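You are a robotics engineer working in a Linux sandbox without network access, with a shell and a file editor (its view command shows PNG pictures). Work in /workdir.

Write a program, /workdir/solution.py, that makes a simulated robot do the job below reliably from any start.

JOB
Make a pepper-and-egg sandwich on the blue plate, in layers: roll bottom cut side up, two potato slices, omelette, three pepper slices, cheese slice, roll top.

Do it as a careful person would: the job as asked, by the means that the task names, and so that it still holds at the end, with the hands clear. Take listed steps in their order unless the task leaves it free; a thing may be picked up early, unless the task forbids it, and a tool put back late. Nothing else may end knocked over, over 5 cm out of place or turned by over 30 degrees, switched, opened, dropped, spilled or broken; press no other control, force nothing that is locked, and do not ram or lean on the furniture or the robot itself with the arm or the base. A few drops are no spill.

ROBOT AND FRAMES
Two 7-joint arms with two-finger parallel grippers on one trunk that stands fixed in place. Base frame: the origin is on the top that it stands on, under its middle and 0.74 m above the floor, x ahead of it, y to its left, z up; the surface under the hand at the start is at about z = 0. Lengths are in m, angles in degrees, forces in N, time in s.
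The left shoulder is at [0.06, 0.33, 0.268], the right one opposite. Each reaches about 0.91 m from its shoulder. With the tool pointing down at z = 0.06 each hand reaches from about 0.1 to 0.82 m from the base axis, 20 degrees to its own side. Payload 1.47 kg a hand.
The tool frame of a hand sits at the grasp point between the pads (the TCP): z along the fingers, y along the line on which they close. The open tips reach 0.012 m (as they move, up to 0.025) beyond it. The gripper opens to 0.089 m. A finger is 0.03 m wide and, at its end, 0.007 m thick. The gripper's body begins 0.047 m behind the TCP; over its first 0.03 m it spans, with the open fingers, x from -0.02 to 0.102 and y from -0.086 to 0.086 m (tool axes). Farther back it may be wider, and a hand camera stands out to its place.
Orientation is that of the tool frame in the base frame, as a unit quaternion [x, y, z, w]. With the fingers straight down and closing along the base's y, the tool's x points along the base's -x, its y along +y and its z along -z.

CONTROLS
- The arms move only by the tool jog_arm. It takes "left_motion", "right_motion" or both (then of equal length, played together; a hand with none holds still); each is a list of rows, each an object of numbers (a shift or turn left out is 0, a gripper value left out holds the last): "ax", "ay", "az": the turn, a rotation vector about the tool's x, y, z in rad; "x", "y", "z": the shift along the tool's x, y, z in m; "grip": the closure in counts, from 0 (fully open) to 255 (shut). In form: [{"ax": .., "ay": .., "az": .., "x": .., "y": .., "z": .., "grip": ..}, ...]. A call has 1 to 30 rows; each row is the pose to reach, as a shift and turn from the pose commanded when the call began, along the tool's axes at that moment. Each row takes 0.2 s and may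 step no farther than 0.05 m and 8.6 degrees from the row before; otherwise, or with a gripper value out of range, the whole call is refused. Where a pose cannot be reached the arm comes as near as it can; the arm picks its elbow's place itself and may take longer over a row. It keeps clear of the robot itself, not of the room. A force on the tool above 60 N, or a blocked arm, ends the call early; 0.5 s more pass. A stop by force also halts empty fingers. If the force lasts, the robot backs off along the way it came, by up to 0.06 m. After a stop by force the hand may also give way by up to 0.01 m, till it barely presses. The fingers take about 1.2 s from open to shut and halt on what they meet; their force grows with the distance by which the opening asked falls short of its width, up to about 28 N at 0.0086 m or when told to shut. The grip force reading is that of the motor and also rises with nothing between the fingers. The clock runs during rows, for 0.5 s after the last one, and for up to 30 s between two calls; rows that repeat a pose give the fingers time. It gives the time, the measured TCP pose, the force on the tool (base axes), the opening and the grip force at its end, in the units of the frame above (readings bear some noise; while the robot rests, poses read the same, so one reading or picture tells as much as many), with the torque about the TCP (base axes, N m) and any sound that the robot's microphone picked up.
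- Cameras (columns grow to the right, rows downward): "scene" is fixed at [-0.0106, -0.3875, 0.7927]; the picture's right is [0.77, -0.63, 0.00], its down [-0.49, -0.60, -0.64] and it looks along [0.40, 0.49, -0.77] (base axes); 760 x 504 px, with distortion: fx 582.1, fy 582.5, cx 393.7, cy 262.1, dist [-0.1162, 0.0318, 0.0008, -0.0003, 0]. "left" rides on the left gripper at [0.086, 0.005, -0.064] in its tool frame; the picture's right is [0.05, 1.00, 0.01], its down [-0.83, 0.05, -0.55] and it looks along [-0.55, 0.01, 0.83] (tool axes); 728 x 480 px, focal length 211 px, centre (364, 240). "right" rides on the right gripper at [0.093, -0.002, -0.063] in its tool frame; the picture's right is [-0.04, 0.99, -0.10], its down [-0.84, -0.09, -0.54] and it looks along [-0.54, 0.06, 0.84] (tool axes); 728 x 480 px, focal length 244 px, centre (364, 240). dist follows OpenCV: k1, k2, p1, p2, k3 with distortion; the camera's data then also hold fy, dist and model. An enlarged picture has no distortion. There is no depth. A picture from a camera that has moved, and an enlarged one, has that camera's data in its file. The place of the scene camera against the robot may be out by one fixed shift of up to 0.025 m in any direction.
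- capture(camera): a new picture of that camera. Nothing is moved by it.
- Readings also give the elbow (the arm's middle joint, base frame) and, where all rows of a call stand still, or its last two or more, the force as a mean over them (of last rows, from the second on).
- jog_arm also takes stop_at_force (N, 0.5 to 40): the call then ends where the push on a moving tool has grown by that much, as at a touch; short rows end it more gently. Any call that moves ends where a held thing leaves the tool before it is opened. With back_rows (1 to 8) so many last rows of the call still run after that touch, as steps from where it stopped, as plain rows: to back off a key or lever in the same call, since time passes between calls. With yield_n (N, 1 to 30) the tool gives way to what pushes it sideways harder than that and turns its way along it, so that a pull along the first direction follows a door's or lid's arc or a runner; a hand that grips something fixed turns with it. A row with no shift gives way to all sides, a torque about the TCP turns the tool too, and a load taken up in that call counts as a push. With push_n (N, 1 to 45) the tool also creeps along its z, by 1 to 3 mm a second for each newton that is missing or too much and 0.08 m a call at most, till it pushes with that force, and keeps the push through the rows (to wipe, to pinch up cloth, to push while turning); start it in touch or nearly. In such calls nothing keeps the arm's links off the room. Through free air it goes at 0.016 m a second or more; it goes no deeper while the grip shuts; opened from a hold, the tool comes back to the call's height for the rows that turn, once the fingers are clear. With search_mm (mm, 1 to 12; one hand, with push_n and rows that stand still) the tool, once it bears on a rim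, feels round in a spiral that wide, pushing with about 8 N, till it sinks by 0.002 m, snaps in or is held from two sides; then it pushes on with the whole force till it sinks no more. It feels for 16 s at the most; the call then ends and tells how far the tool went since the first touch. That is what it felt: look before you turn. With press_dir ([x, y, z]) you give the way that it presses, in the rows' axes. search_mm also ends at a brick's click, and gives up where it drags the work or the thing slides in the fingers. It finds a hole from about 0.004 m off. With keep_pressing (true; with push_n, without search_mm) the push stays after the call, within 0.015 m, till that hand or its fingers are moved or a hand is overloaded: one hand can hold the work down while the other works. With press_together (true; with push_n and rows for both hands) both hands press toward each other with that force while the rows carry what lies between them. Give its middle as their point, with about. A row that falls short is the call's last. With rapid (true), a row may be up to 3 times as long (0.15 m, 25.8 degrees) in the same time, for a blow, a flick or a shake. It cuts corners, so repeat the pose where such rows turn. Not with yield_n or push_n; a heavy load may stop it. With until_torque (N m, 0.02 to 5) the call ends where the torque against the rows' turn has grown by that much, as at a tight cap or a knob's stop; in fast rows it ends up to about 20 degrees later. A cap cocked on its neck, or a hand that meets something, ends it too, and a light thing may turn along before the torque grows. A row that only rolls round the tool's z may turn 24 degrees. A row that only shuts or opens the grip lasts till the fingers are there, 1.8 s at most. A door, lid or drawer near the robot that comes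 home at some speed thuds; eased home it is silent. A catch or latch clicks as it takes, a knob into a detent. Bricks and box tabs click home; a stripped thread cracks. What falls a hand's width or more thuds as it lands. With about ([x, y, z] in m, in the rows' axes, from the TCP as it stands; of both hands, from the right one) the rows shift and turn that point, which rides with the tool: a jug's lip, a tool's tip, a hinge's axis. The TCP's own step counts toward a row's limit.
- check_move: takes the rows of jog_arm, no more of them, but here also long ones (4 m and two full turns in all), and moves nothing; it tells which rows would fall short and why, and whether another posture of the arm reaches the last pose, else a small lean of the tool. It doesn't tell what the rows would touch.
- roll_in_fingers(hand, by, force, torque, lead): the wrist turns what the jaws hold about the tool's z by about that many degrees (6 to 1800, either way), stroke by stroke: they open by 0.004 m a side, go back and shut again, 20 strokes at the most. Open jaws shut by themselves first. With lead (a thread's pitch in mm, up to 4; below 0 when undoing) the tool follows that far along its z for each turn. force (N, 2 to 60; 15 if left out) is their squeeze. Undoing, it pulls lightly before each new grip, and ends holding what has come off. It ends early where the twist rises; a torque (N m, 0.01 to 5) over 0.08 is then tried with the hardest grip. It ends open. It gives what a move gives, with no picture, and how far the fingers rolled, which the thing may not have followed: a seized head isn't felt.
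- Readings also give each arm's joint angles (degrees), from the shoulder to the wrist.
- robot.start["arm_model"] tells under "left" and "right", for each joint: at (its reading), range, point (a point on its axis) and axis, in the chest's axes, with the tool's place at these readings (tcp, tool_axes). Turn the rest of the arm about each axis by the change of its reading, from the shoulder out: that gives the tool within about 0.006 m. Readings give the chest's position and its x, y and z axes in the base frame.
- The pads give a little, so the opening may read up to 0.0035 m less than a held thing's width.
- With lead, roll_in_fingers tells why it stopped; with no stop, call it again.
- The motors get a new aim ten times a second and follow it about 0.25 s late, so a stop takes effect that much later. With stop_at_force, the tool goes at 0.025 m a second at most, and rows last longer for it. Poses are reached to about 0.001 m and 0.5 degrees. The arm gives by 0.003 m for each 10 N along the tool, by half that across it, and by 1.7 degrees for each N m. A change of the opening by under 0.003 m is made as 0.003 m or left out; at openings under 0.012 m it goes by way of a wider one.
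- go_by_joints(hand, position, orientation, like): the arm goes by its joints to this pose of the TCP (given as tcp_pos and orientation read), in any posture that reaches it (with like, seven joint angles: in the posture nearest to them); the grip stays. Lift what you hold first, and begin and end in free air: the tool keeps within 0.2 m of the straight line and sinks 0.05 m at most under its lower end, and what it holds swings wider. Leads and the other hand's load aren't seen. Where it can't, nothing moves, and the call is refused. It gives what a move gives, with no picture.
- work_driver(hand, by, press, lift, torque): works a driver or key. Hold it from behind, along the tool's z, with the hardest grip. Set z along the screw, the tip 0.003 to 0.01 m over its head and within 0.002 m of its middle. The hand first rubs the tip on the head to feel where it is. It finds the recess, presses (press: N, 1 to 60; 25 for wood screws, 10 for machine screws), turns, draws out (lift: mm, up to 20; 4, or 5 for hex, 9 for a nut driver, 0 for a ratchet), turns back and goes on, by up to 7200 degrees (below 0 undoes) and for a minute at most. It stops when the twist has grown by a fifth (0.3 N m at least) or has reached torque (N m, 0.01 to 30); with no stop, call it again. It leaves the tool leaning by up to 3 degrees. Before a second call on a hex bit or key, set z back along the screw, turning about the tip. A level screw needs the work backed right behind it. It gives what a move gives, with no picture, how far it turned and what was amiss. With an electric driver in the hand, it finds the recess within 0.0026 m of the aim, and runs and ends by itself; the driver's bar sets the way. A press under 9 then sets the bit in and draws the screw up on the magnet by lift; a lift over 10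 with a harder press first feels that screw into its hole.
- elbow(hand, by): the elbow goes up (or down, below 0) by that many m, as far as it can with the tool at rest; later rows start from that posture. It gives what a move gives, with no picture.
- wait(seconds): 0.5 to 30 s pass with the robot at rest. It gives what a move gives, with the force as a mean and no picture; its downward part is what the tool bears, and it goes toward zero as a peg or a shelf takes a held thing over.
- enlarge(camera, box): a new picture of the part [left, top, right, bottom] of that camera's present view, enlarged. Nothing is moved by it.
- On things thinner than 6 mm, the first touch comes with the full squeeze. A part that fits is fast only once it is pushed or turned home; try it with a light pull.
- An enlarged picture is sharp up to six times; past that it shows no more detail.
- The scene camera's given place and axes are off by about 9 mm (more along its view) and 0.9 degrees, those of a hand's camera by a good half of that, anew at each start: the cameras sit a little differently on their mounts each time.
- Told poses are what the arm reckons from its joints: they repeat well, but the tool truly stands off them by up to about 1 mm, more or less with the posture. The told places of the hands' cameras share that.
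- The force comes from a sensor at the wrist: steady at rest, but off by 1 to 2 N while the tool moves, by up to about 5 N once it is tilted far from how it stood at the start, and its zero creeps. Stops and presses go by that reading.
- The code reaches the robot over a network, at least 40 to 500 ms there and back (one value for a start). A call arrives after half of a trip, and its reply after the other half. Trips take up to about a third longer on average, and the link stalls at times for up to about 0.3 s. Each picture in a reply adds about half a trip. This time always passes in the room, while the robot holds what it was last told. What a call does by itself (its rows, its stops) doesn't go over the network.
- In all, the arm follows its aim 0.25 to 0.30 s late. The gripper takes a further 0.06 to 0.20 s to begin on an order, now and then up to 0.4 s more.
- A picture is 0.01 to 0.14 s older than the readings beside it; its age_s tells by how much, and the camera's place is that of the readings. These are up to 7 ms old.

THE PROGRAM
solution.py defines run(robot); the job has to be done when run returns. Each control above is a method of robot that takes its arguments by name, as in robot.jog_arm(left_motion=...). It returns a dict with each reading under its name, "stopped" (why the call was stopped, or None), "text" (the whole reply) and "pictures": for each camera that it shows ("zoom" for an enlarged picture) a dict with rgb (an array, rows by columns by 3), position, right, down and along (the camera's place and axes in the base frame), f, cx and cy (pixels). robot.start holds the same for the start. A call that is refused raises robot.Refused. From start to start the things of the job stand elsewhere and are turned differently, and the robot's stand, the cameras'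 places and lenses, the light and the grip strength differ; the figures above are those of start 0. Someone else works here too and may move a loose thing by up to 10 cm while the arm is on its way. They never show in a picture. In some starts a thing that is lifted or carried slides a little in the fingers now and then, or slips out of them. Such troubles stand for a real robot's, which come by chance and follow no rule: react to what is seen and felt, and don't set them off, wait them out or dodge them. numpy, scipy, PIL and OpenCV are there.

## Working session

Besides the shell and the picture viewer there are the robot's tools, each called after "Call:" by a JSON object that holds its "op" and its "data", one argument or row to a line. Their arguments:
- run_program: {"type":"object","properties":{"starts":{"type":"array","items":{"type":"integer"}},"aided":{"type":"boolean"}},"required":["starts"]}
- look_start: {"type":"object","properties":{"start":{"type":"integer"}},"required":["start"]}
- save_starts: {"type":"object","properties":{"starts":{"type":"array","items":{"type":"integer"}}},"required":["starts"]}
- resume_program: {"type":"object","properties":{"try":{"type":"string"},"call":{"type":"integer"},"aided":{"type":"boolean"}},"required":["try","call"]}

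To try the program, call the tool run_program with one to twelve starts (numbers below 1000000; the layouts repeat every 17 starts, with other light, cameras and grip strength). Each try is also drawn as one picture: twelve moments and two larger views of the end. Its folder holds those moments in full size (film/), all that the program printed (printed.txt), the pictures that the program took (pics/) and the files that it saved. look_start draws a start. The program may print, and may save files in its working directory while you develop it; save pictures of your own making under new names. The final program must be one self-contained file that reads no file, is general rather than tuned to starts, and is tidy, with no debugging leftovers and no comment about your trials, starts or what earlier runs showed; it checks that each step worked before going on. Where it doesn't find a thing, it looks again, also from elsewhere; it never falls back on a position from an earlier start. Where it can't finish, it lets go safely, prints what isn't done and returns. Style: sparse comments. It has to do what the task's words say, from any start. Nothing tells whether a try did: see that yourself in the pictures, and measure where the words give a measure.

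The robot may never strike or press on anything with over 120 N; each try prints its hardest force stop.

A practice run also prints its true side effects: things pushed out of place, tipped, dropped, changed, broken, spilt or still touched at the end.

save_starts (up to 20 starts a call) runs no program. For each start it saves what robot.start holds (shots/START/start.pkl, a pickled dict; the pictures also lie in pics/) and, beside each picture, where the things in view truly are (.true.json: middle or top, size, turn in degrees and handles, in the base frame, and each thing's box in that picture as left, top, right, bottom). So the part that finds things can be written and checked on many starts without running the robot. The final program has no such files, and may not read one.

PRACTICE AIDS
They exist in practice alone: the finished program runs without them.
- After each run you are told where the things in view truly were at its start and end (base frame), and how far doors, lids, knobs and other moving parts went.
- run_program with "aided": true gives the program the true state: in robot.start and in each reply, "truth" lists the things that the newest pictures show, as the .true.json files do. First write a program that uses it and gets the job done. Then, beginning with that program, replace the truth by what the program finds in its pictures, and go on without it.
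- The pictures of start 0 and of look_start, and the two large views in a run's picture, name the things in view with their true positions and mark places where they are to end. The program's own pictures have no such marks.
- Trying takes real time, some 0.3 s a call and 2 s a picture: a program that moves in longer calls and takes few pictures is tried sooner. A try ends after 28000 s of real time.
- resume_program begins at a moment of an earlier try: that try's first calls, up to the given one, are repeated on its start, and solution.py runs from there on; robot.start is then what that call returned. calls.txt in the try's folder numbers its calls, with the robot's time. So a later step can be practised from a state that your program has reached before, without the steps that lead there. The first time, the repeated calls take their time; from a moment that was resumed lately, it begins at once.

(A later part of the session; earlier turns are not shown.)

Call:
{"op": "run_program", "data": {
  "starts": [850000,850001,850002,850003,850004,850005,850006,850007,850008,850009,850010,850011]
}}

```text
start 850000: the program ran to its end; ended at 633 s after 290 calls; force stops 0; side effects: none; picture: runs/103_start850000/film.png
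truly, at the start (base frame, m): roll bottom middle [0.545, 0.188, 0.009], turned 91.0 degrees; potato slice middle [0.345, -0.279, 0.021], turned -19.0 degrees; potato slice middle [0.44, -0.273, 0.021], turned -7.0 degrees; omelette middle [0.261, -0.18, 0.023], turned 91.0 degrees; roasted pepper slice middle [0.33, -0.156, 0.02], turned -48.0 degrees; roasted pepper slice middle [0.376, -0.144, 0.02], turned 125.0 degrees; roasted pepper slice middle [0.446, -0.178, 0.02], turned -83.0 degrees; cheese slice middle [0.245, 0.243, 0.038], turned 107.0 degrees; roll top middle [0.168, 0.214, 0.019], turned 90.0 degrees; blue oval plate middle [0.312, 0.048, 0.02], turned -74.0 degrees; black griddle middle [0.339, -0.207, 0.018], turned 87.0 degrees; cheddar block middle [0.242, 0.247, 0.024], turned 97.0 degrees; beech cutting board middle [0.34, 0.001, 0.006], turned -89.0 degrees
truly, at the end (base frame, m): roll bottom middle [0.313, 0.048, 0.025], turned 106.0 degrees; potato slice middle [0.324, 0.014, 0.039], turned -73.0 degrees; omelette middle [0.312, 0.05, 0.052], turned 106.0 degrees; roasted pepper slice middle [0.325, 0.014, 0.064], turned 17.0 degrees; roasted pepper slice middle [0.306, 0.086, 0.064], turned -164.0 degrees; roasted pepper slice middle [0.314, 0.048, 0.064], turned 16.0 degrees; cheese slice middle [0.313, 0.047, 0.071], turned 105.0 degrees; roll top middle [0.313, 0.049, 0.087], turned 106.0 degrees; blue oval plate middle [0.312, 0.048, 0.02], turned -74.0 degrees; black griddle middle [0.339, -0.207, 0.017], turned 87.0 degrees; cheddar block middle [0.242, 0.247, 0.024], turned 98.0 degrees; beech cutting board middle [0.34, 0.001, 0.006], turned -89.0 degrees
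Trying again: the roll bottom is no longer where it was seen.

start 850001: the program ran to its end; ended at 488 s after 275 calls; force stops 0; side effects: none; picture: runs/103_start850001/film.png
truly, at the start (base frame, m): roll bottom middle [0.339, 0.295, 0.018], turned 87.0 degrees; potato slice middle [0.315, -0.305, 0.019], turned 137.0 degrees; potato slice middle [0.389, -0.345, 0.019], turned -23.0 degrees; omelette middle [0.237, -0.266, 0.021], turned 88.0 degrees; roasted pepper slice middle [0.318, -0.204, 0.018], turned -98.0 degrees; roasted pepper slice middle [0.363, -0.228, 0.018], turned -69.0 degrees; roasted pepper slice middle [0.406, -0.235, 0.018], turned 120.0 degrees; cheese slice middle [0.232, 0.186, 0.037], turned -99.0 degrees; roll top middle [0.46, -0.044, 0.02], turned 71.0 degrees; blue oval plate middle [0.287, -0.008, 0.018], turned -104.0 degrees; cheddar block middle [0.23, 0.187, 0.022], turned 92.0 degrees; beech cutting board middle [0.305, -0.043, 0.004], turned -90.0 degrees; black griddle middle [0.306, -0.266, 0.016], turned 90.0 degrees
truly, at the end (base frame, m): roll bottom middle [0.288, -0.009, 0.023], turned 77.0 degrees; potato slice middle [0.297, 0.027, 0.037], turned 77.0 degrees; potato slice middle [0.28, -0.043, 0.037], turned -47.0 degrees; omelette middle [0.289, -0.008, 0.05], turned 76.0 degrees; roasted pepper slice middle [0.298, 0.026, 0.062], turned -14.0 degrees; roasted pepper slice middle [0.28, -0.043, 0.062], turned 167.0 degrees; roasted pepper slice middle [0.288, -0.009, 0.062], turned -13.0 degrees; cheese slice middle [0.288, -0.008, 0.069], turned -103.0 degrees; roll top middle [0.288, -0.008, 0.085], turned 76.0 degrees; blue oval plate middle [0.287, -0.008, 0.018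], turned -104.0 degrees; cheddar block middle [0.23, 0.187, 0.022], turned 92.0 degrees; beech cutting board middle [0.305, -0.043, 0.004], turned -90.0 degrees; black griddle middle [0.306, -0.266, 0.016], turned 90.0 degrees

start 850002: the program ran to its end; ended at 568 s after 321 calls; force stops 0; side effects: none; picture: runs/103_start850002/film.png
truly, at the start (base frame, m): roll bottom middle [0.471, -0.017, 0.008], turned -88.0 degrees; potato slice middle [0.287, -0.359, 0.021], turned 34.0 degrees; potato slice middle [0.385, -0.368, 0.021], turned -12.0 degrees; omelette middle [0.219, -0.293, 0.023], turned -87.0 degrees; roasted pepper slice middle [0.292, -0.241, 0.02], turned -95.0 degrees; roasted pepper slice middle [0.339, -0.252, 0.02], turned 118.0 degrees; roasted pepper slice middle [0.385, -0.236, 0.02], turned 116.0 degrees; cheese slice middle [0.197, 0.18, 0.036], turned -93.0 degrees; roll top middle [0.272, 0.179, 0.025], turned 80.0 degrees; blue oval plate middle [0.261, -0.046, 0.02], turned -91.0 degrees; black griddle middle [0.29, -0.293, 0.018], turned 89.0 degrees; beech cutting board middle [0.289, -0.065, 0.006], turned -91.0 degrees
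truly, at the end (base frame, m): roll bottom middle [0.262, -0.046, 0.025], turned -90.0 degrees; potato slice middle [0.262, -0.076, 0.038], turned 91.0 degrees; omelette middle [0.263, -0.046, 0.051], turned -91.0 degrees; roasted pepper slice middle [0.262, -0.01, 0.063], turned 0.0 degrees; roasted pepper slice middle [0.263, -0.081, 0.063], turned 0.0 degrees; roasted pepper slice middle [0.266, -0.045, 0.063], turned 0.0 degrees; roll top middle [0.262, -0.046, 0.085], turned 90.0 degrees; blue oval plate middle [0.261, -0.046, 0.02], turned -91.0 degrees; black griddle middle [0.29, -0.293, 0.018], turned 89.0 degrees; beech cutting board middle [0.289, -0.065, 0.006], turned -91.0 degrees
Trying again: the roll bottom has something in the fingers' way.
Trying again: the pepper slice is no longer where it was seen.

start 850003: the program ran to its end; ended at 720 s after 377 calls; force stops 0; side effects: none; picture: runs/103_start850003/film.png
truly, at the start (base frame, m): roll bottom middle [0.398, 0.196, 0.016], turned 91.0 degrees; potato slice middle [0.371, -0.256, 0.017], turned 105.0 degrees; potato slice middle [0.443, -0.268, 0.017], turned -19.0 degrees; omelette middle [0.279, -0.233, 0.019], turned 90.0 degrees; roasted pepper slice middle [0.331, -0.16, 0.015], turned -76.0 degrees; roasted pepper slice middle [0.385, -0.179, 0.015], turned -89.0 degrees; roasted pepper slice middle [0.429, -0.133, 0.015], turned 135.0 degrees; cheese slice middle [0.222, 0.249, 0.035], turned -87.0 degrees; roll top middle [0.307, 0.277, 0.021], turned 111.0 degrees; blue oval plate middle [0.289, 0.052, 0.016], turned -101.0 degrees; cheddar block middle [0.222, 0.252, 0.02], turned 102.0 degrees; black griddle middle [0.343, -0.217, 0.014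], turned 104.0 degrees; beech cutting board middle [0.319, 0.016, 0.001], turned -85.0 degrees
truly, at the end (base frame, m): roll bottom middle [0.289, 0.052, 0.021], turned 80.0 degrees; potato slice middle [0.296, 0.087, 0.035], turned 80.0 degrees; omelette middle [0.289, 0.049, 0.048], turned 79.0 degrees; roasted pepper slice middle [0.288, 0.05, 0.06], turned -11.0 degrees; roasted pepper slice middle [0.299, 0.084, 0.06], turned -11.0 degrees; roasted pepper slice middle [0.28, 0.015, 0.06], turned -12.0 degrees; cheese slice middle [0.288, 0.052, 0.066], turned -101.0 degrees; roll top middle [0.289, 0.053, 0.082], turned 79.0 degrees; blue oval plate middle [0.289, 0.051, 0.016], turned -101.0 degrees; cheddar block middle [0.222, 0.252, 0.02], turned 102.0 degrees; black griddle middle [0.343, -0.217, 0.014], turned 104.0 degrees; beech cutting board middle [0.319, 0.016, 0.001], turned -85.0 degrees
Trying again: the cheese slice slipped out of the fingers.
Trying again: the cheese slice slipped out of the fingers.
Trying again: the cheese slice was hemmed in.

start 850004: the program ran to its end; ended at 592 s after 289 calls; force stops 0; side effects: none; picture: runs/103_start850004/film.png
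truly, at the start (base frame, m): roll bottom middle [0.531, 0.015, 0.007], turned 113.0 degrees; potato slice middle [0.413, -0.276, 0.012], turned 68.0 degrees; potato slice middle [0.427, -0.2, 0.012], turned -121.0 degrees; omelette middle [0.343, -0.354, 0.014], turned -168.0 degrees; roasted pepper slice middle [0.287, -0.29, 0.011], turned -15.0 degrees; roasted pepper slice middle [0.284, -0.24, 0.011], turned 180.0 degrees; roasted pepper slice middle [0.294, -0.191, 0.011], turned 168.0 degrees; cheese slice middle [0.297, 0.199, 0.029], turned -174.0 degrees; roll top middle [0.465, 0.294, 0.016], turned -10.0 degrees; blue oval plate middle [0.322, -0.023, 0.011], turned -76.0 degrees; black griddle middle [0.363, -0.284, 0.009], turned -177.0 degrees; cheddar block middle [0.294, 0.194, 0.014], turned 161.0 degrees; beech cutting board middle [0.366, -0.052, -0.004], turned -93.0 degrees
truly, at the end (base frame, m): roll bottom middle [0.324, -0.024, 0.016], turned 104.0 degrees; potato slice middle [0.315, 0.011, 0.03], turned 104.0 degrees; potato slice middle [0.333, -0.059, 0.029], turned -75.0 degrees; omelette middle [0.326, -0.024, 0.043], turned -76.0 degrees; roasted pepper slice middle [0.312, 0.009, 0.055], turned -166.0 degrees; roasted pepper slice middle [0.324, -0.023, 0.055], turned 15.0 degrees; roasted pepper slice middle [0.332, -0.057, 0.055], turned -166.0 degrees; roll top middle [0.324, -0.024, 0.078], turned -76.0 degrees; blue oval plate middle [0.322, -0.023, 0.011], turned -76.0 degrees; black griddle middle [0.363, -0.284, 0.009], turned -177.0 degrees; cheddar block middle [0.295, 0.195, 0.014], turned 161.0 degrees; beech cutting board middle [0.366, -0.052, -0.004], turned -93.0 degrees

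start 850005: the program ran to its end; ended at 846 s after 442 calls; force stops 0; side effects: none; picture: runs/103_start850005/film.png
truly, at the start (base frame, m): roll bottom middle [0.523, 0.082, 0.006], turned 148.0 degrees; potato slice middle [0.319, -0.36, 0.011], turned -24.0 degrees; potato slice middle [0.406, -0.358, 0.011], turned 11.0 degrees; omelette middle [0.252, -0.319, 0.013], turned -92.0 degrees; roasted pepper slice middle [0.313, -0.282, 0.01], turned -111.0 degrees; roasted pepper slice middle [0.358, -0.269, 0.01], turned 58.0 degrees; roasted pepper slice middle [0.433, -0.26, 0.01], turned -79.0 degrees; cheese slice middle [0.272, 0.159, 0.027], turned -65.0 degrees; roll top middle [0.408, 0.25, 0.015], turned 67.0 degrees; blue oval plate middle [0.311, -0.05, 0.01], turned -105.0 degrees; cheddar block middle [0.277, 0.157, 0.013], turned 117.0 degrees; black griddle middle [0.315, -0.308, 0.008], turned 88.0 degrees; beech cutting board middle [0.334, -0.083, -0.004], turned -92.0 degrees
truly, at the end (base frame, m): roll bottom middle [0.312, -0.051, 0.015], turned 76.0 degrees; omelette middle [0.312, -0.054, 0.042], turned -104.0 degrees; roasted pepper slice middle [0.299, -0.092, 0.054], turned -14.0 degrees; cheese slice middle [0.313, -0.05, 0.061], turned -104.0 degrees; roll top middle [0.313, -0.051, 0.077], turned 76.0 degrees; blue oval plate middle [0.311, -0.05, 0.01], turned -105.0 degrees; cheddar block middle [0.275, 0.156, 0.013], turned 116.0 degrees; black griddle middle [0.319, -0.308, 0.008], turned 88.0 degrees; beech cutting board middle [0.334, -0.083, -0.004], turned -92.0 degrees
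Trying again: the pepper slice has something in the fingers' way.
Trying again: the pepper slice has something in the fingers' way.
Trying again: the cheese slice slipped out of the fingers.
Trying again: the cheese slice was hemmed in.
Trying again: the roll top is no longer where it was seen.
Trying again: the roll top slipped out of the fingers.

start 850006: the program ran to its end; ended at 518 s after 303 calls; force stops 0; side effects: none; picture: runs/103_start850006/film.png
truly, at the start (base frame, m): roll bottom middle [0.313, -0.407, 0.023], turned -173.0 degrees; potato slice middle [0.339, -0.327, 0.019], turned 120.0 degrees; potato slice middle [0.381, -0.26, 0.019], turned -76.0 degrees; omelette middle [0.393, 0.209, 0.018], turned -85.0 degrees; roasted pepper slice middle [0.249, -0.348, 0.019], turned -4.0 degrees; roasted pepper slice middle [0.261, -0.308, 0.019], turned -15.0 degrees; roasted pepper slice middle [0.251, -0.246, 0.019], turned 9.0 degrees; cheese slice middle [0.274, 0.156, 0.037], turned -108.0 degrees; roll top middle [0.459, 0.037, 0.024], turned -149.0 degrees; blue oval plate middle [0.301, -0.067, 0.019], turned -110.0 degrees; beech cutting board middle [0.336, -0.081, 0.004], turned -95.0 degrees; black griddle middle [0.305, -0.34, 0.016], turned 177.0 degrees; cheddar block middle [0.276, 0.161, 0.022], turned 78.0 degrees; napkin middle [0.075, -0.577, 0.016], its own corners [[0.126, -0.554, -0.001], [0.166, -0.635, -0.001], [0.065, -0.645, -0.001], [0.008, -0.444, -0.001]], 33% lying open
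truly, at the end (base frame, m): roll bottom middle [0.302, -0.067, 0.024], turned -110.0 degrees; potato slice middle [0.29, -0.1, 0.038], turned -108.0 degrees; omelette middle [0.301, -0.068, 0.05], turned -110.0 degrees; roasted pepper slice middle [0.313, -0.033, 0.062], turned 160.0 degrees; roasted pepper slice middle [0.301, -0.068, 0.062], turned -19.0 degrees; roasted pepper slice middle [0.291, -0.101, 0.062], turned -20.0 degrees; cheese slice middle [0.303, -0.068, 0.069], turned -110.0 degrees; roll top middle [0.301, -0.067, 0.085], turned -110.0 degrees; blue oval plate middle [0.301, -0.067, 0.019], turned -110.0 degrees; beech cutting board middle [0.336, -0.081, 0.004], turned -95.0 degrees; black griddle middle [0.305, -0.34, 0.016], turned 177.0 degrees; cheddar block middle [0.276, 0.161, 0.022], turned 78.0 degrees; napkin middle [0.075, -0.577, 0.016], its own corners [[0.126, -0.554, -0.001], [0.166, -0.635, -0.001], [0.065, -0.645, -0.001], [0.008, -0.444, -0.001]], 33% lying open
Trying again: the roll bottom has something in the fingers' way.

start 850007: the program ran to its end; ended at 508 s after 289 calls; force stops 0; side effects: none; picture: runs/103_start850007/film.png
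truly, at the start (base frame, m): roll bottom middle [0.554, 0.22, 0.008], turned -176.0 degrees; potato slice middle [0.357, -0.324, 0.014], turned 73.0 degrees; potato slice middle [0.434, -0.3, 0.014], turned 60.0 degrees; omelette middle [0.288, -0.255, 0.016], turned -92.0 degrees; roasted pepper slice middle [0.351, -0.206, 0.013], turned 64.0 degrees; roasted pepper slice middle [0.395, -0.206, 0.013], turned -102.0 degrees; roasted pepper slice middle [0.451, -0.208, 0.013], turned 99.0 degrees; cheese slice middle [0.275, 0.248, 0.031], turned 82.0 degrees; roll top middle [0.522, 0.026, 0.015], turned 135.0 degrees; blue oval plate middle [0.339, -0.008, 0.013], turned -89.0 degrees; black griddle middle [0.35, -0.255, 0.011], turned 90.0 degrees; beech cutting board middle [0.355, -0.023, -0.002], turned -92.0 degrees; cheddar block middle [0.276, 0.246, 0.016], turned 73.0 degrees
truly, at the end (base frame, m): roll bottom middle [0.339, -0.008, 0.018], turned 91.0 degrees; potato slice middle [0.34, -0.044, 0.032], turned 92.0 degrees; omelette middle [0.338, -0.009, 0.045], turned -89.0 degrees; roasted pepper slice middle [0.336, 0.029, 0.057], turned -179.0 degrees; roasted pepper slice middle [0.34, -0.006, 0.057], turned 1.0 degrees; roasted pepper slice middle [0.339, -0.043, 0.057], turned -178.0 degrees; cheese slice middle [0.339, -0.009, 0.063], turned 90.0 degrees; roll top middle [0.338, -0.009, 0.079], turned 91.0 degrees; blue oval plate middle [0.339, -0.008, 0.013], turned -89.0 degrees; black griddle middle [0.35, -0.255, 0.011], turned 90.0 degrees; beech cutting board middle [0.355, -0.023, -0.002], turned -92.0 degrees; cheddar block middle [0.276, 0.246, 0.016], turned 73.0 degrees

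start 850008: the program ran to its end; ended at 576 s after 277 calls; force stops 0; side effects: none; picture: runs/103_start850008/film.png
truly, at the start (base frame, m): roll bottom middle [0.3, -0.315, 0.018], turned 101.0 degrees; potato slice middle [0.373, -0.325, 0.015], turned 73.0 degrees; potato slice middle [0.454, -0.351, 0.015], turned -55.0 degrees; omelette middle [0.415, 0.083, 0.013], turned 96.0 degrees; roasted pepper slice middle [0.345, -0.257, 0.014], turned -76.0 degrees; roasted pepper slice middle [0.405, -0.223, 0.014], turned -90.0 degrees; roasted pepper slice middle [0.439, -0.242, 0.014], turned -84.0 degrees; cheese slice middle [0.198, 0.132, 0.033], turned 88.0 degrees; roll top middle [0.385, 0.281, 0.019], turned 87.0 degrees; blue oval plate middle [0.296, -0.049, 0.014], turned -85.0 degrees; beech cutting board middle [0.326, -0.075, 0.0], turned -83.0 degrees; black griddle middle [0.36, -0.295, 0.012], turned 97.0 degrees; cheddar block middle [0.201, 0.132, 0.018], turned -94.0 degrees; napkin middle [0.122, -0.604, 0.011], its own corners [[0.169, -0.573, -0.005], [0.221, -0.646, -0.005], [0.123, -0.673, -0.005], [0.035, -0.484, -0.005]], 33% lying open
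truly, at the end (base frame, m): roll bottom middle [0.295, -0.048, 0.019], turned 95.0 degrees; potato slice middle [0.299, -0.085, 0.033], turned -84.0 degrees; omelette middle [0.295, -0.048, 0.046], turned 94.0 degrees; roasted pepper slice middle [0.291, -0.013, 0.058], turned -175.0 degrees; roasted pepper slice middle [0.298, -0.085, 0.058], turned 5.0 degrees; roasted pepper slice middle [0.297, -0.049, 0.058], turned 4.0 degrees; cheese slice middle [0.295, -0.05, 0.065], turned 94.0 degrees; roll top middle [0.295, -0.048, 0.081], turned 95.0 degrees; blue oval plate middle [0.296, -0.049, 0.014], turned -85.0 degrees; beech cutting board middle [0.326, -0.075, 0.0], turned -83.0 degrees; black griddle middle [0.36, -0.295, 0.012], turned 97.0 degrees; cheddar block middle [0.201, 0.132, 0.018], turned -94.0 degrees; napkin middle [0.122, -0.604, 0.011], its own corners [[0.169, -0.573, -0.005], [0.221, -0.646, -0.005], [0.123, -0.673, -0.005], [0.035, -0.484, -0.005]], 33% lying open

start 850009: the program ran to its end; ended at 518 s after 288 calls; force stops 0; side effects: none; picture: runs/103_start850009/film.png
truly, at the start (base frame, m): roll bottom middle [0.574, 0.147, 0.013], turned -176.0 degrees; potato slice middle [0.363, -0.298, 0.019], turned -179.0 degrees; potato slice middle [0.44, -0.31, 0.019], turned -26.0 degrees; omelette middle [0.298, -0.248, 0.021], turned -98.0 degrees; roasted pepper slice middle [0.367, -0.201, 0.018], turned -54.0 degrees; roasted pepper slice middle [0.414, -0.192, 0.018], turned -79.0 degrees; roasted pepper slice middle [0.46, -0.199, 0.018], turned 125.0 degrees; cheese slice middle [0.3, 0.225, 0.038], turned -174.0 degrees; roll top middle [0.55, 0.281, 0.022], turned -11.0 degrees;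 blue oval plate middle [0.357, -0.006, 0.018], turned -105.0 degrees; black griddle middle [0.364, -0.255, 0.016], turned 84.0 degrees; cheddar block middle [0.3, 0.231, 0.022], turned -173.0 degrees; beech cutting board middle [0.376, -0.019, 0.004], turned -94.0 degrees
truly, at the end (base frame, m): roll bottom middle [0.358, -0.006, 0.023], turned 75.0 degrees; potato slice middle [0.368, 0.03, 0.037], turned -104.0 degrees; potato slice middle [0.348, -0.043, 0.037], turned -105.0 degrees; omelette middle [0.358, -0.005, 0.05], turned -106.0 degrees; roasted pepper slice middle [0.369, 0.028, 0.062], turned -15.0 degrees; roasted pepper slice middle [0.349, -0.041, 0.062], turned -15.0 degrees; roasted pepper slice middle [0.358, -0.006, 0.062], turned 165.0 degrees; cheese slice middle [0.358, -0.007, 0.069], turned -105.0 degrees; roll top middle [0.358, -0.006, 0.085], turned 75.0 degrees; blue oval plate middle [0.357, -0.006, 0.018], turned -105.0 degrees; black griddle middle [0.364, -0.255, 0.016], turned 84.0 degrees; cheddar block middle [0.3, 0.231, 0.022], turned -173.0 degrees; beech cutting board middle [0.376, -0.019, 0.004], turned -94.0 degrees

start 850010: the program ran to its end; ended at 596 s after 303 calls; force stops 0; side effects: none; picture: runs/103_start850010/film.png
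truly, at the start (base frame, m): roll bottom middle [0.49, 0.315, 0.011], turned 37.0 degrees; potato slice middle [0.441, -0.333, 0.013], turned -48.0 degrees; potato slice middle [0.51, -0.335, 0.013], turned -142.0 degrees; omelette middle [0.352, -0.291, 0.015], turned 119.0 degrees; roasted pepper slice middle [0.39, -0.217, 0.011], turned -117.0 degrees; roasted pepper slice middle [0.451, -0.228, 0.011], turned -94.0 degrees; roasted pepper slice middle [0.51, -0.233, 0.011], turned -50.0 degrees; cheese slice middle [0.29, 0.18, 0.029], turned 0.0 degrees; roll top middle [0.227, -0.001, 0.013], turned 102.0 degrees; blue oval plate middle [0.374, -0.043, 0.011], turned -71.0 degrees; black griddle middle [0.421, -0.277, 0.01], turned 101.0 degrees; beech cutting board middle [0.394, -0.045, -0.003], turned -85.0 degrees; cheddar block middle [0.29, 0.183, 0.015], turned 160.0 degrees
truly, at the end (base frame, m): roll bottom middle [0.373, -0.041, 0.016], turned 109.0 degrees; potato slice middle [0.361, -0.007, 0.03], turned -71.0 degrees; potato slice middle [0.385, -0.075, 0.03], turned -157.0 degrees; omelette middle [0.373, -0.042, 0.044], turned 109.0 degrees; roasted pepper slice middle [0.372, -0.04, 0.055], turned 19.0 degrees; roasted pepper slice middle [0.36, -0.008, 0.055], turned 19.0 degrees; roasted pepper slice middle [0.383, -0.074, 0.055], turned -162.0 degrees; cheese slice middle [0.372, -0.04, 0.062], turned 109.0 degrees; roll top middle [0.372, -0.042, 0.078], turned 109.0 degrees; blue oval plate middle [0.374, -0.043, 0.011], turned -71.0 degrees; black griddle middle [0.421, -0.277, 0.01], turned 101.0 degrees; beech cutting board middle [0.394, -0.045, -0.003], turned -85.0 degrees; cheddar block middle [0.29, 0.183, 0.015],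 turned 160.0 degrees
Trying again: the potato slice slipped out of the fingers.

start 850011: the program ran to its end; ended at 611 s after 293 calls; force stops 0; side effects: none; picture: runs/103_start850011/film.png
truly, at the start (base frame, m): roll bottom middle [0.514, 0.186, 0.008], turned -19.0 degrees; potato slice middle [0.312, -0.172, 0.013], turned 41.0 degrees; potato slice middle [0.231, -0.199, 0.013], turned -121.0 degrees; omelette middle [0.393, -0.241, 0.015], turned 96.0 degrees; roasted pepper slice middle [0.309, -0.312, 0.012], turned 49.0 degrees; roasted pepper slice middle [0.276, -0.278, 0.012], turned 83.0 degrees; roasted pepper slice middle [0.227, -0.278, 0.012], turned -55.0 degrees; cheese slice middle [0.254, 0.257, 0.032], turned 86.0 degrees; roll top middle [0.343, 0.247, 0.017], turned 90.0 degrees; blue oval plate middle [0.315, 0.039, 0.012], turned -79.0 degrees; beech cutting board middle [0.33, -0.004, -0.002], turned -92.0 degrees; black griddle middle [0.322, -0.245, 0.01], turned -93.0 degrees; cheddar block middle [0.253, 0.259, 0.017], turned 93.0 degrees
truly, at the end (base frame, m): roll bottom middle [0.315, 0.038, 0.017], turned -79.0 degrees; potato slice middle [0.308, 0.075, 0.031], turned 102.0 degrees; potato slice middle [0.323, 0.003, 0.031], turned 104.0 degrees; omelette middle [0.315, 0.039, 0.044], turned 102.0 degrees; roasted pepper slice middle [0.323, 0.006, 0.056], turned -168.0 degrees; roasted pepper slice middle [0.315, 0.04, 0.056], turned 12.0 degrees; roasted pepper slice middle [0.307, 0.075, 0.056], turned 12.0 degrees; cheese slice middle [0.316, 0.038, 0.063], turned 102.0 degrees; roll top middle [0.316, 0.039, 0.079], turned 101.0 degrees; blue oval plate middle [0.315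, 0.039, 0.012], turned -79.0 degrees; beech cutting board middle [0.33, -0.004, -0.002], turned -92.0 degrees; black griddle middle [0.322, -0.245, 0.01], turned -93.0 degrees; cheddar block middle [0.253, 0.259, 0.017], turned 93.0 degrees
```

```bash
cd /workdir; cmp solution.py dev/final_103.txt && echo same; cat dev/layers.py; for d in runs/103_*; do echo $d $(ls $d/pics/*.png | wc -l); done; ls runs/103_start850005/pics/*.png | xargs -n1 basename | tr '\n' ' '; ls runs/103_start850005/film
```

```text
same
import sys,glob,cv2,json,numpy as np
cols=[]
for d in sorted(glob.glob('/workdir/runs/'+sys.argv[1])):
    fs=sorted(glob.glob(d+'/pics/*.png'),key=lambda f:int(f.split('/')[-1].split('_')[0]))
    extra=dict(a.split('=') for a in sys.argv[2:]).get(d.split('start')[-1],'0,0').split(',')
    ims=[]
    for k in (-25-int(extra[0]),-9-int(extra[1]),-1):
        im=cv2.imread(fs[k])[70:330,234:494]; im=(255*(im/255.)**0.7).astype(np.uint8)
        im=cv2.resize(im,(190,190),interpolation=cv2.INTER_AREA); ims.append(im)
    cv2.putText(ims[0],d.split('start')[-1],(4,16),0,.55,(255,255,255),2); cols.append(np.vstack(ims)); print(d[-3:],len(fs),end='; ')
cv2.imwrite('/workdir/dev/o.png',np.hstack(cols))
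runs/103_start850000 53
runs/103_start850001 49
runs/103_start850002 57
runs/103_start850003 64
runs/103_start850004 49
runs/103_start850005 75
runs/103_start850006 53
runs/103_start850007 49
runs/103_start850008 49
runs/103_start850009 49
runs/103_start850010 54
runs/103_start850011 49
000_left.png 000_right.png 000_scene.png 001_right.png 002_left.png 011_right.png 014_right.png 017_right.png 021_right.png 029_left.png 032_left.png 035_left.png 039_left.png 045_left.png 051_left.png 060_left.png 069_left.png 079_right.png 084_right.png 094_right.png 102_right.png 110_right.png 116_right.png 125_right.png 133_right.png 144_left.png 149_left.png 157_left.png 165_left.png 173_right.png 178_right.png 186_right.png 195_right.png 202_right.png 207_right.png 215_right.png 223_right.png 230_right.png 249_right.png 251_right.png 255_right.png 261_right.png 280_right.png 282_right.png 286_right.png 293_right.png 298_right.png 307_right.png 317_right.png 325_left.png 333_left.png 357_left.png 359_left.png 362_left.png 368_left.png 384_left.png 386_left.png 389_left.png 393_left.png 401_left.png 410_left.png 417_left.png 423_left.png 426_left.png 429_left.png 431_left.png 435_left.png 440_left.png 461_left.png 463_left.png 465_left.png 469_left.png 474_left.png 482_left.png 489_left.png 00_0s.png
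01_38s.png
02_62s.png
03_107s.png
04_155s.png
05_194s.png
06_276s.png
07_343s.png
08_477s.png
09_657s.png
10_729s.png
11_846s.png
```

View /workdir/runs/103_start850005/film.png

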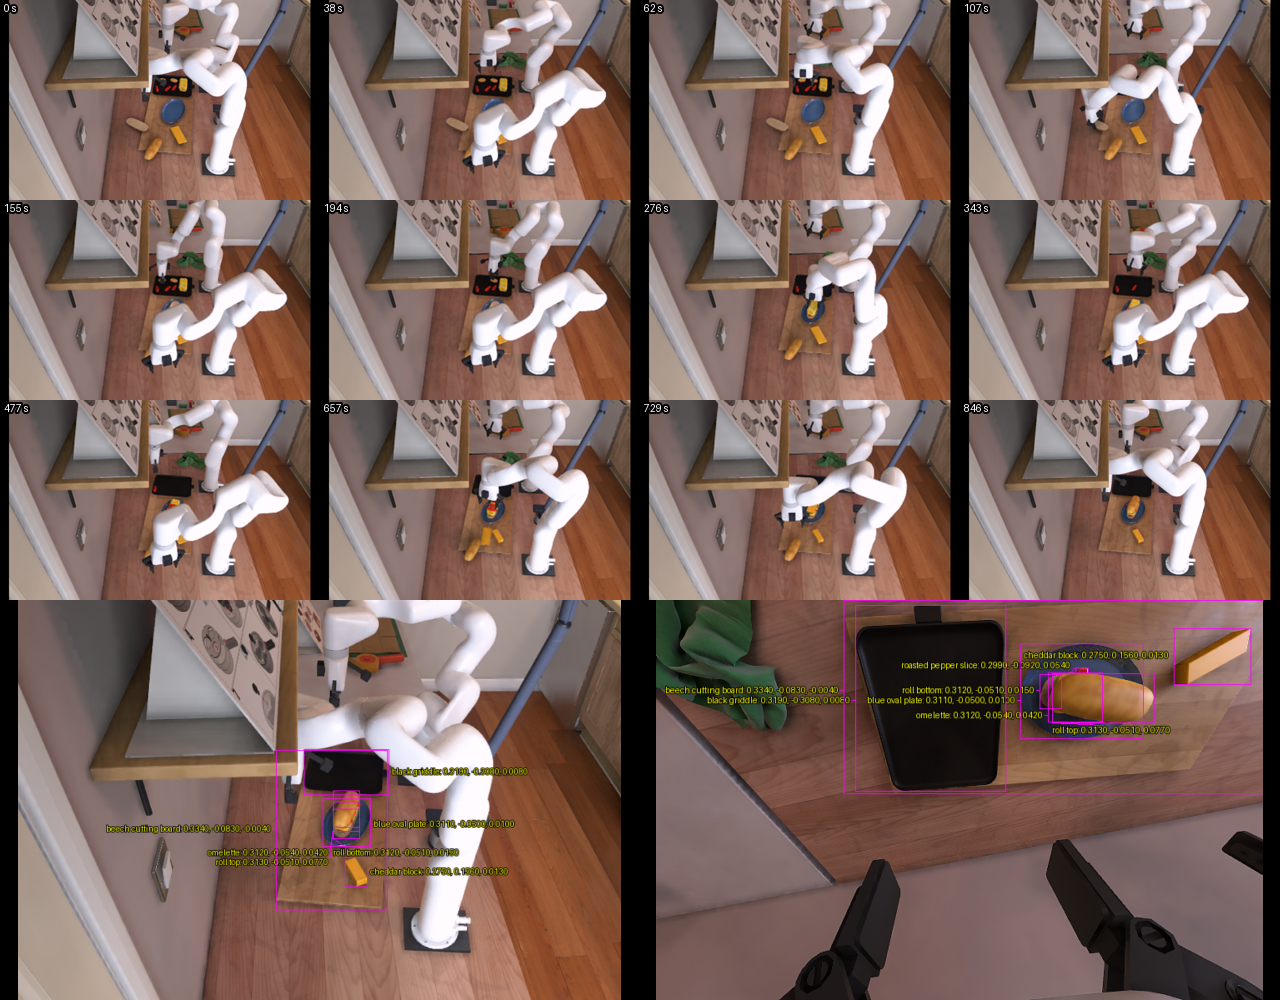

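```bash
cd /workdir; python3 dev/layers.py '103*' 850002=4,0 850003=15,15 850005=26,18; python3 - <<'E'
import cv2,numpy as np
im=cv2.imread('/workdir/dev/o.png'); w=im.shape[1]//2
cv2.imwrite('/workdir/dev/layers103.png',np.vstack([im[:,:w],im[:,w:]]))
E
```

```text
000 53; 001 49; 002 57; 003 64; 004 49; 005 75; 006 53; 007 49; 008 49; 009 49; 010 54; 011 49; 
```

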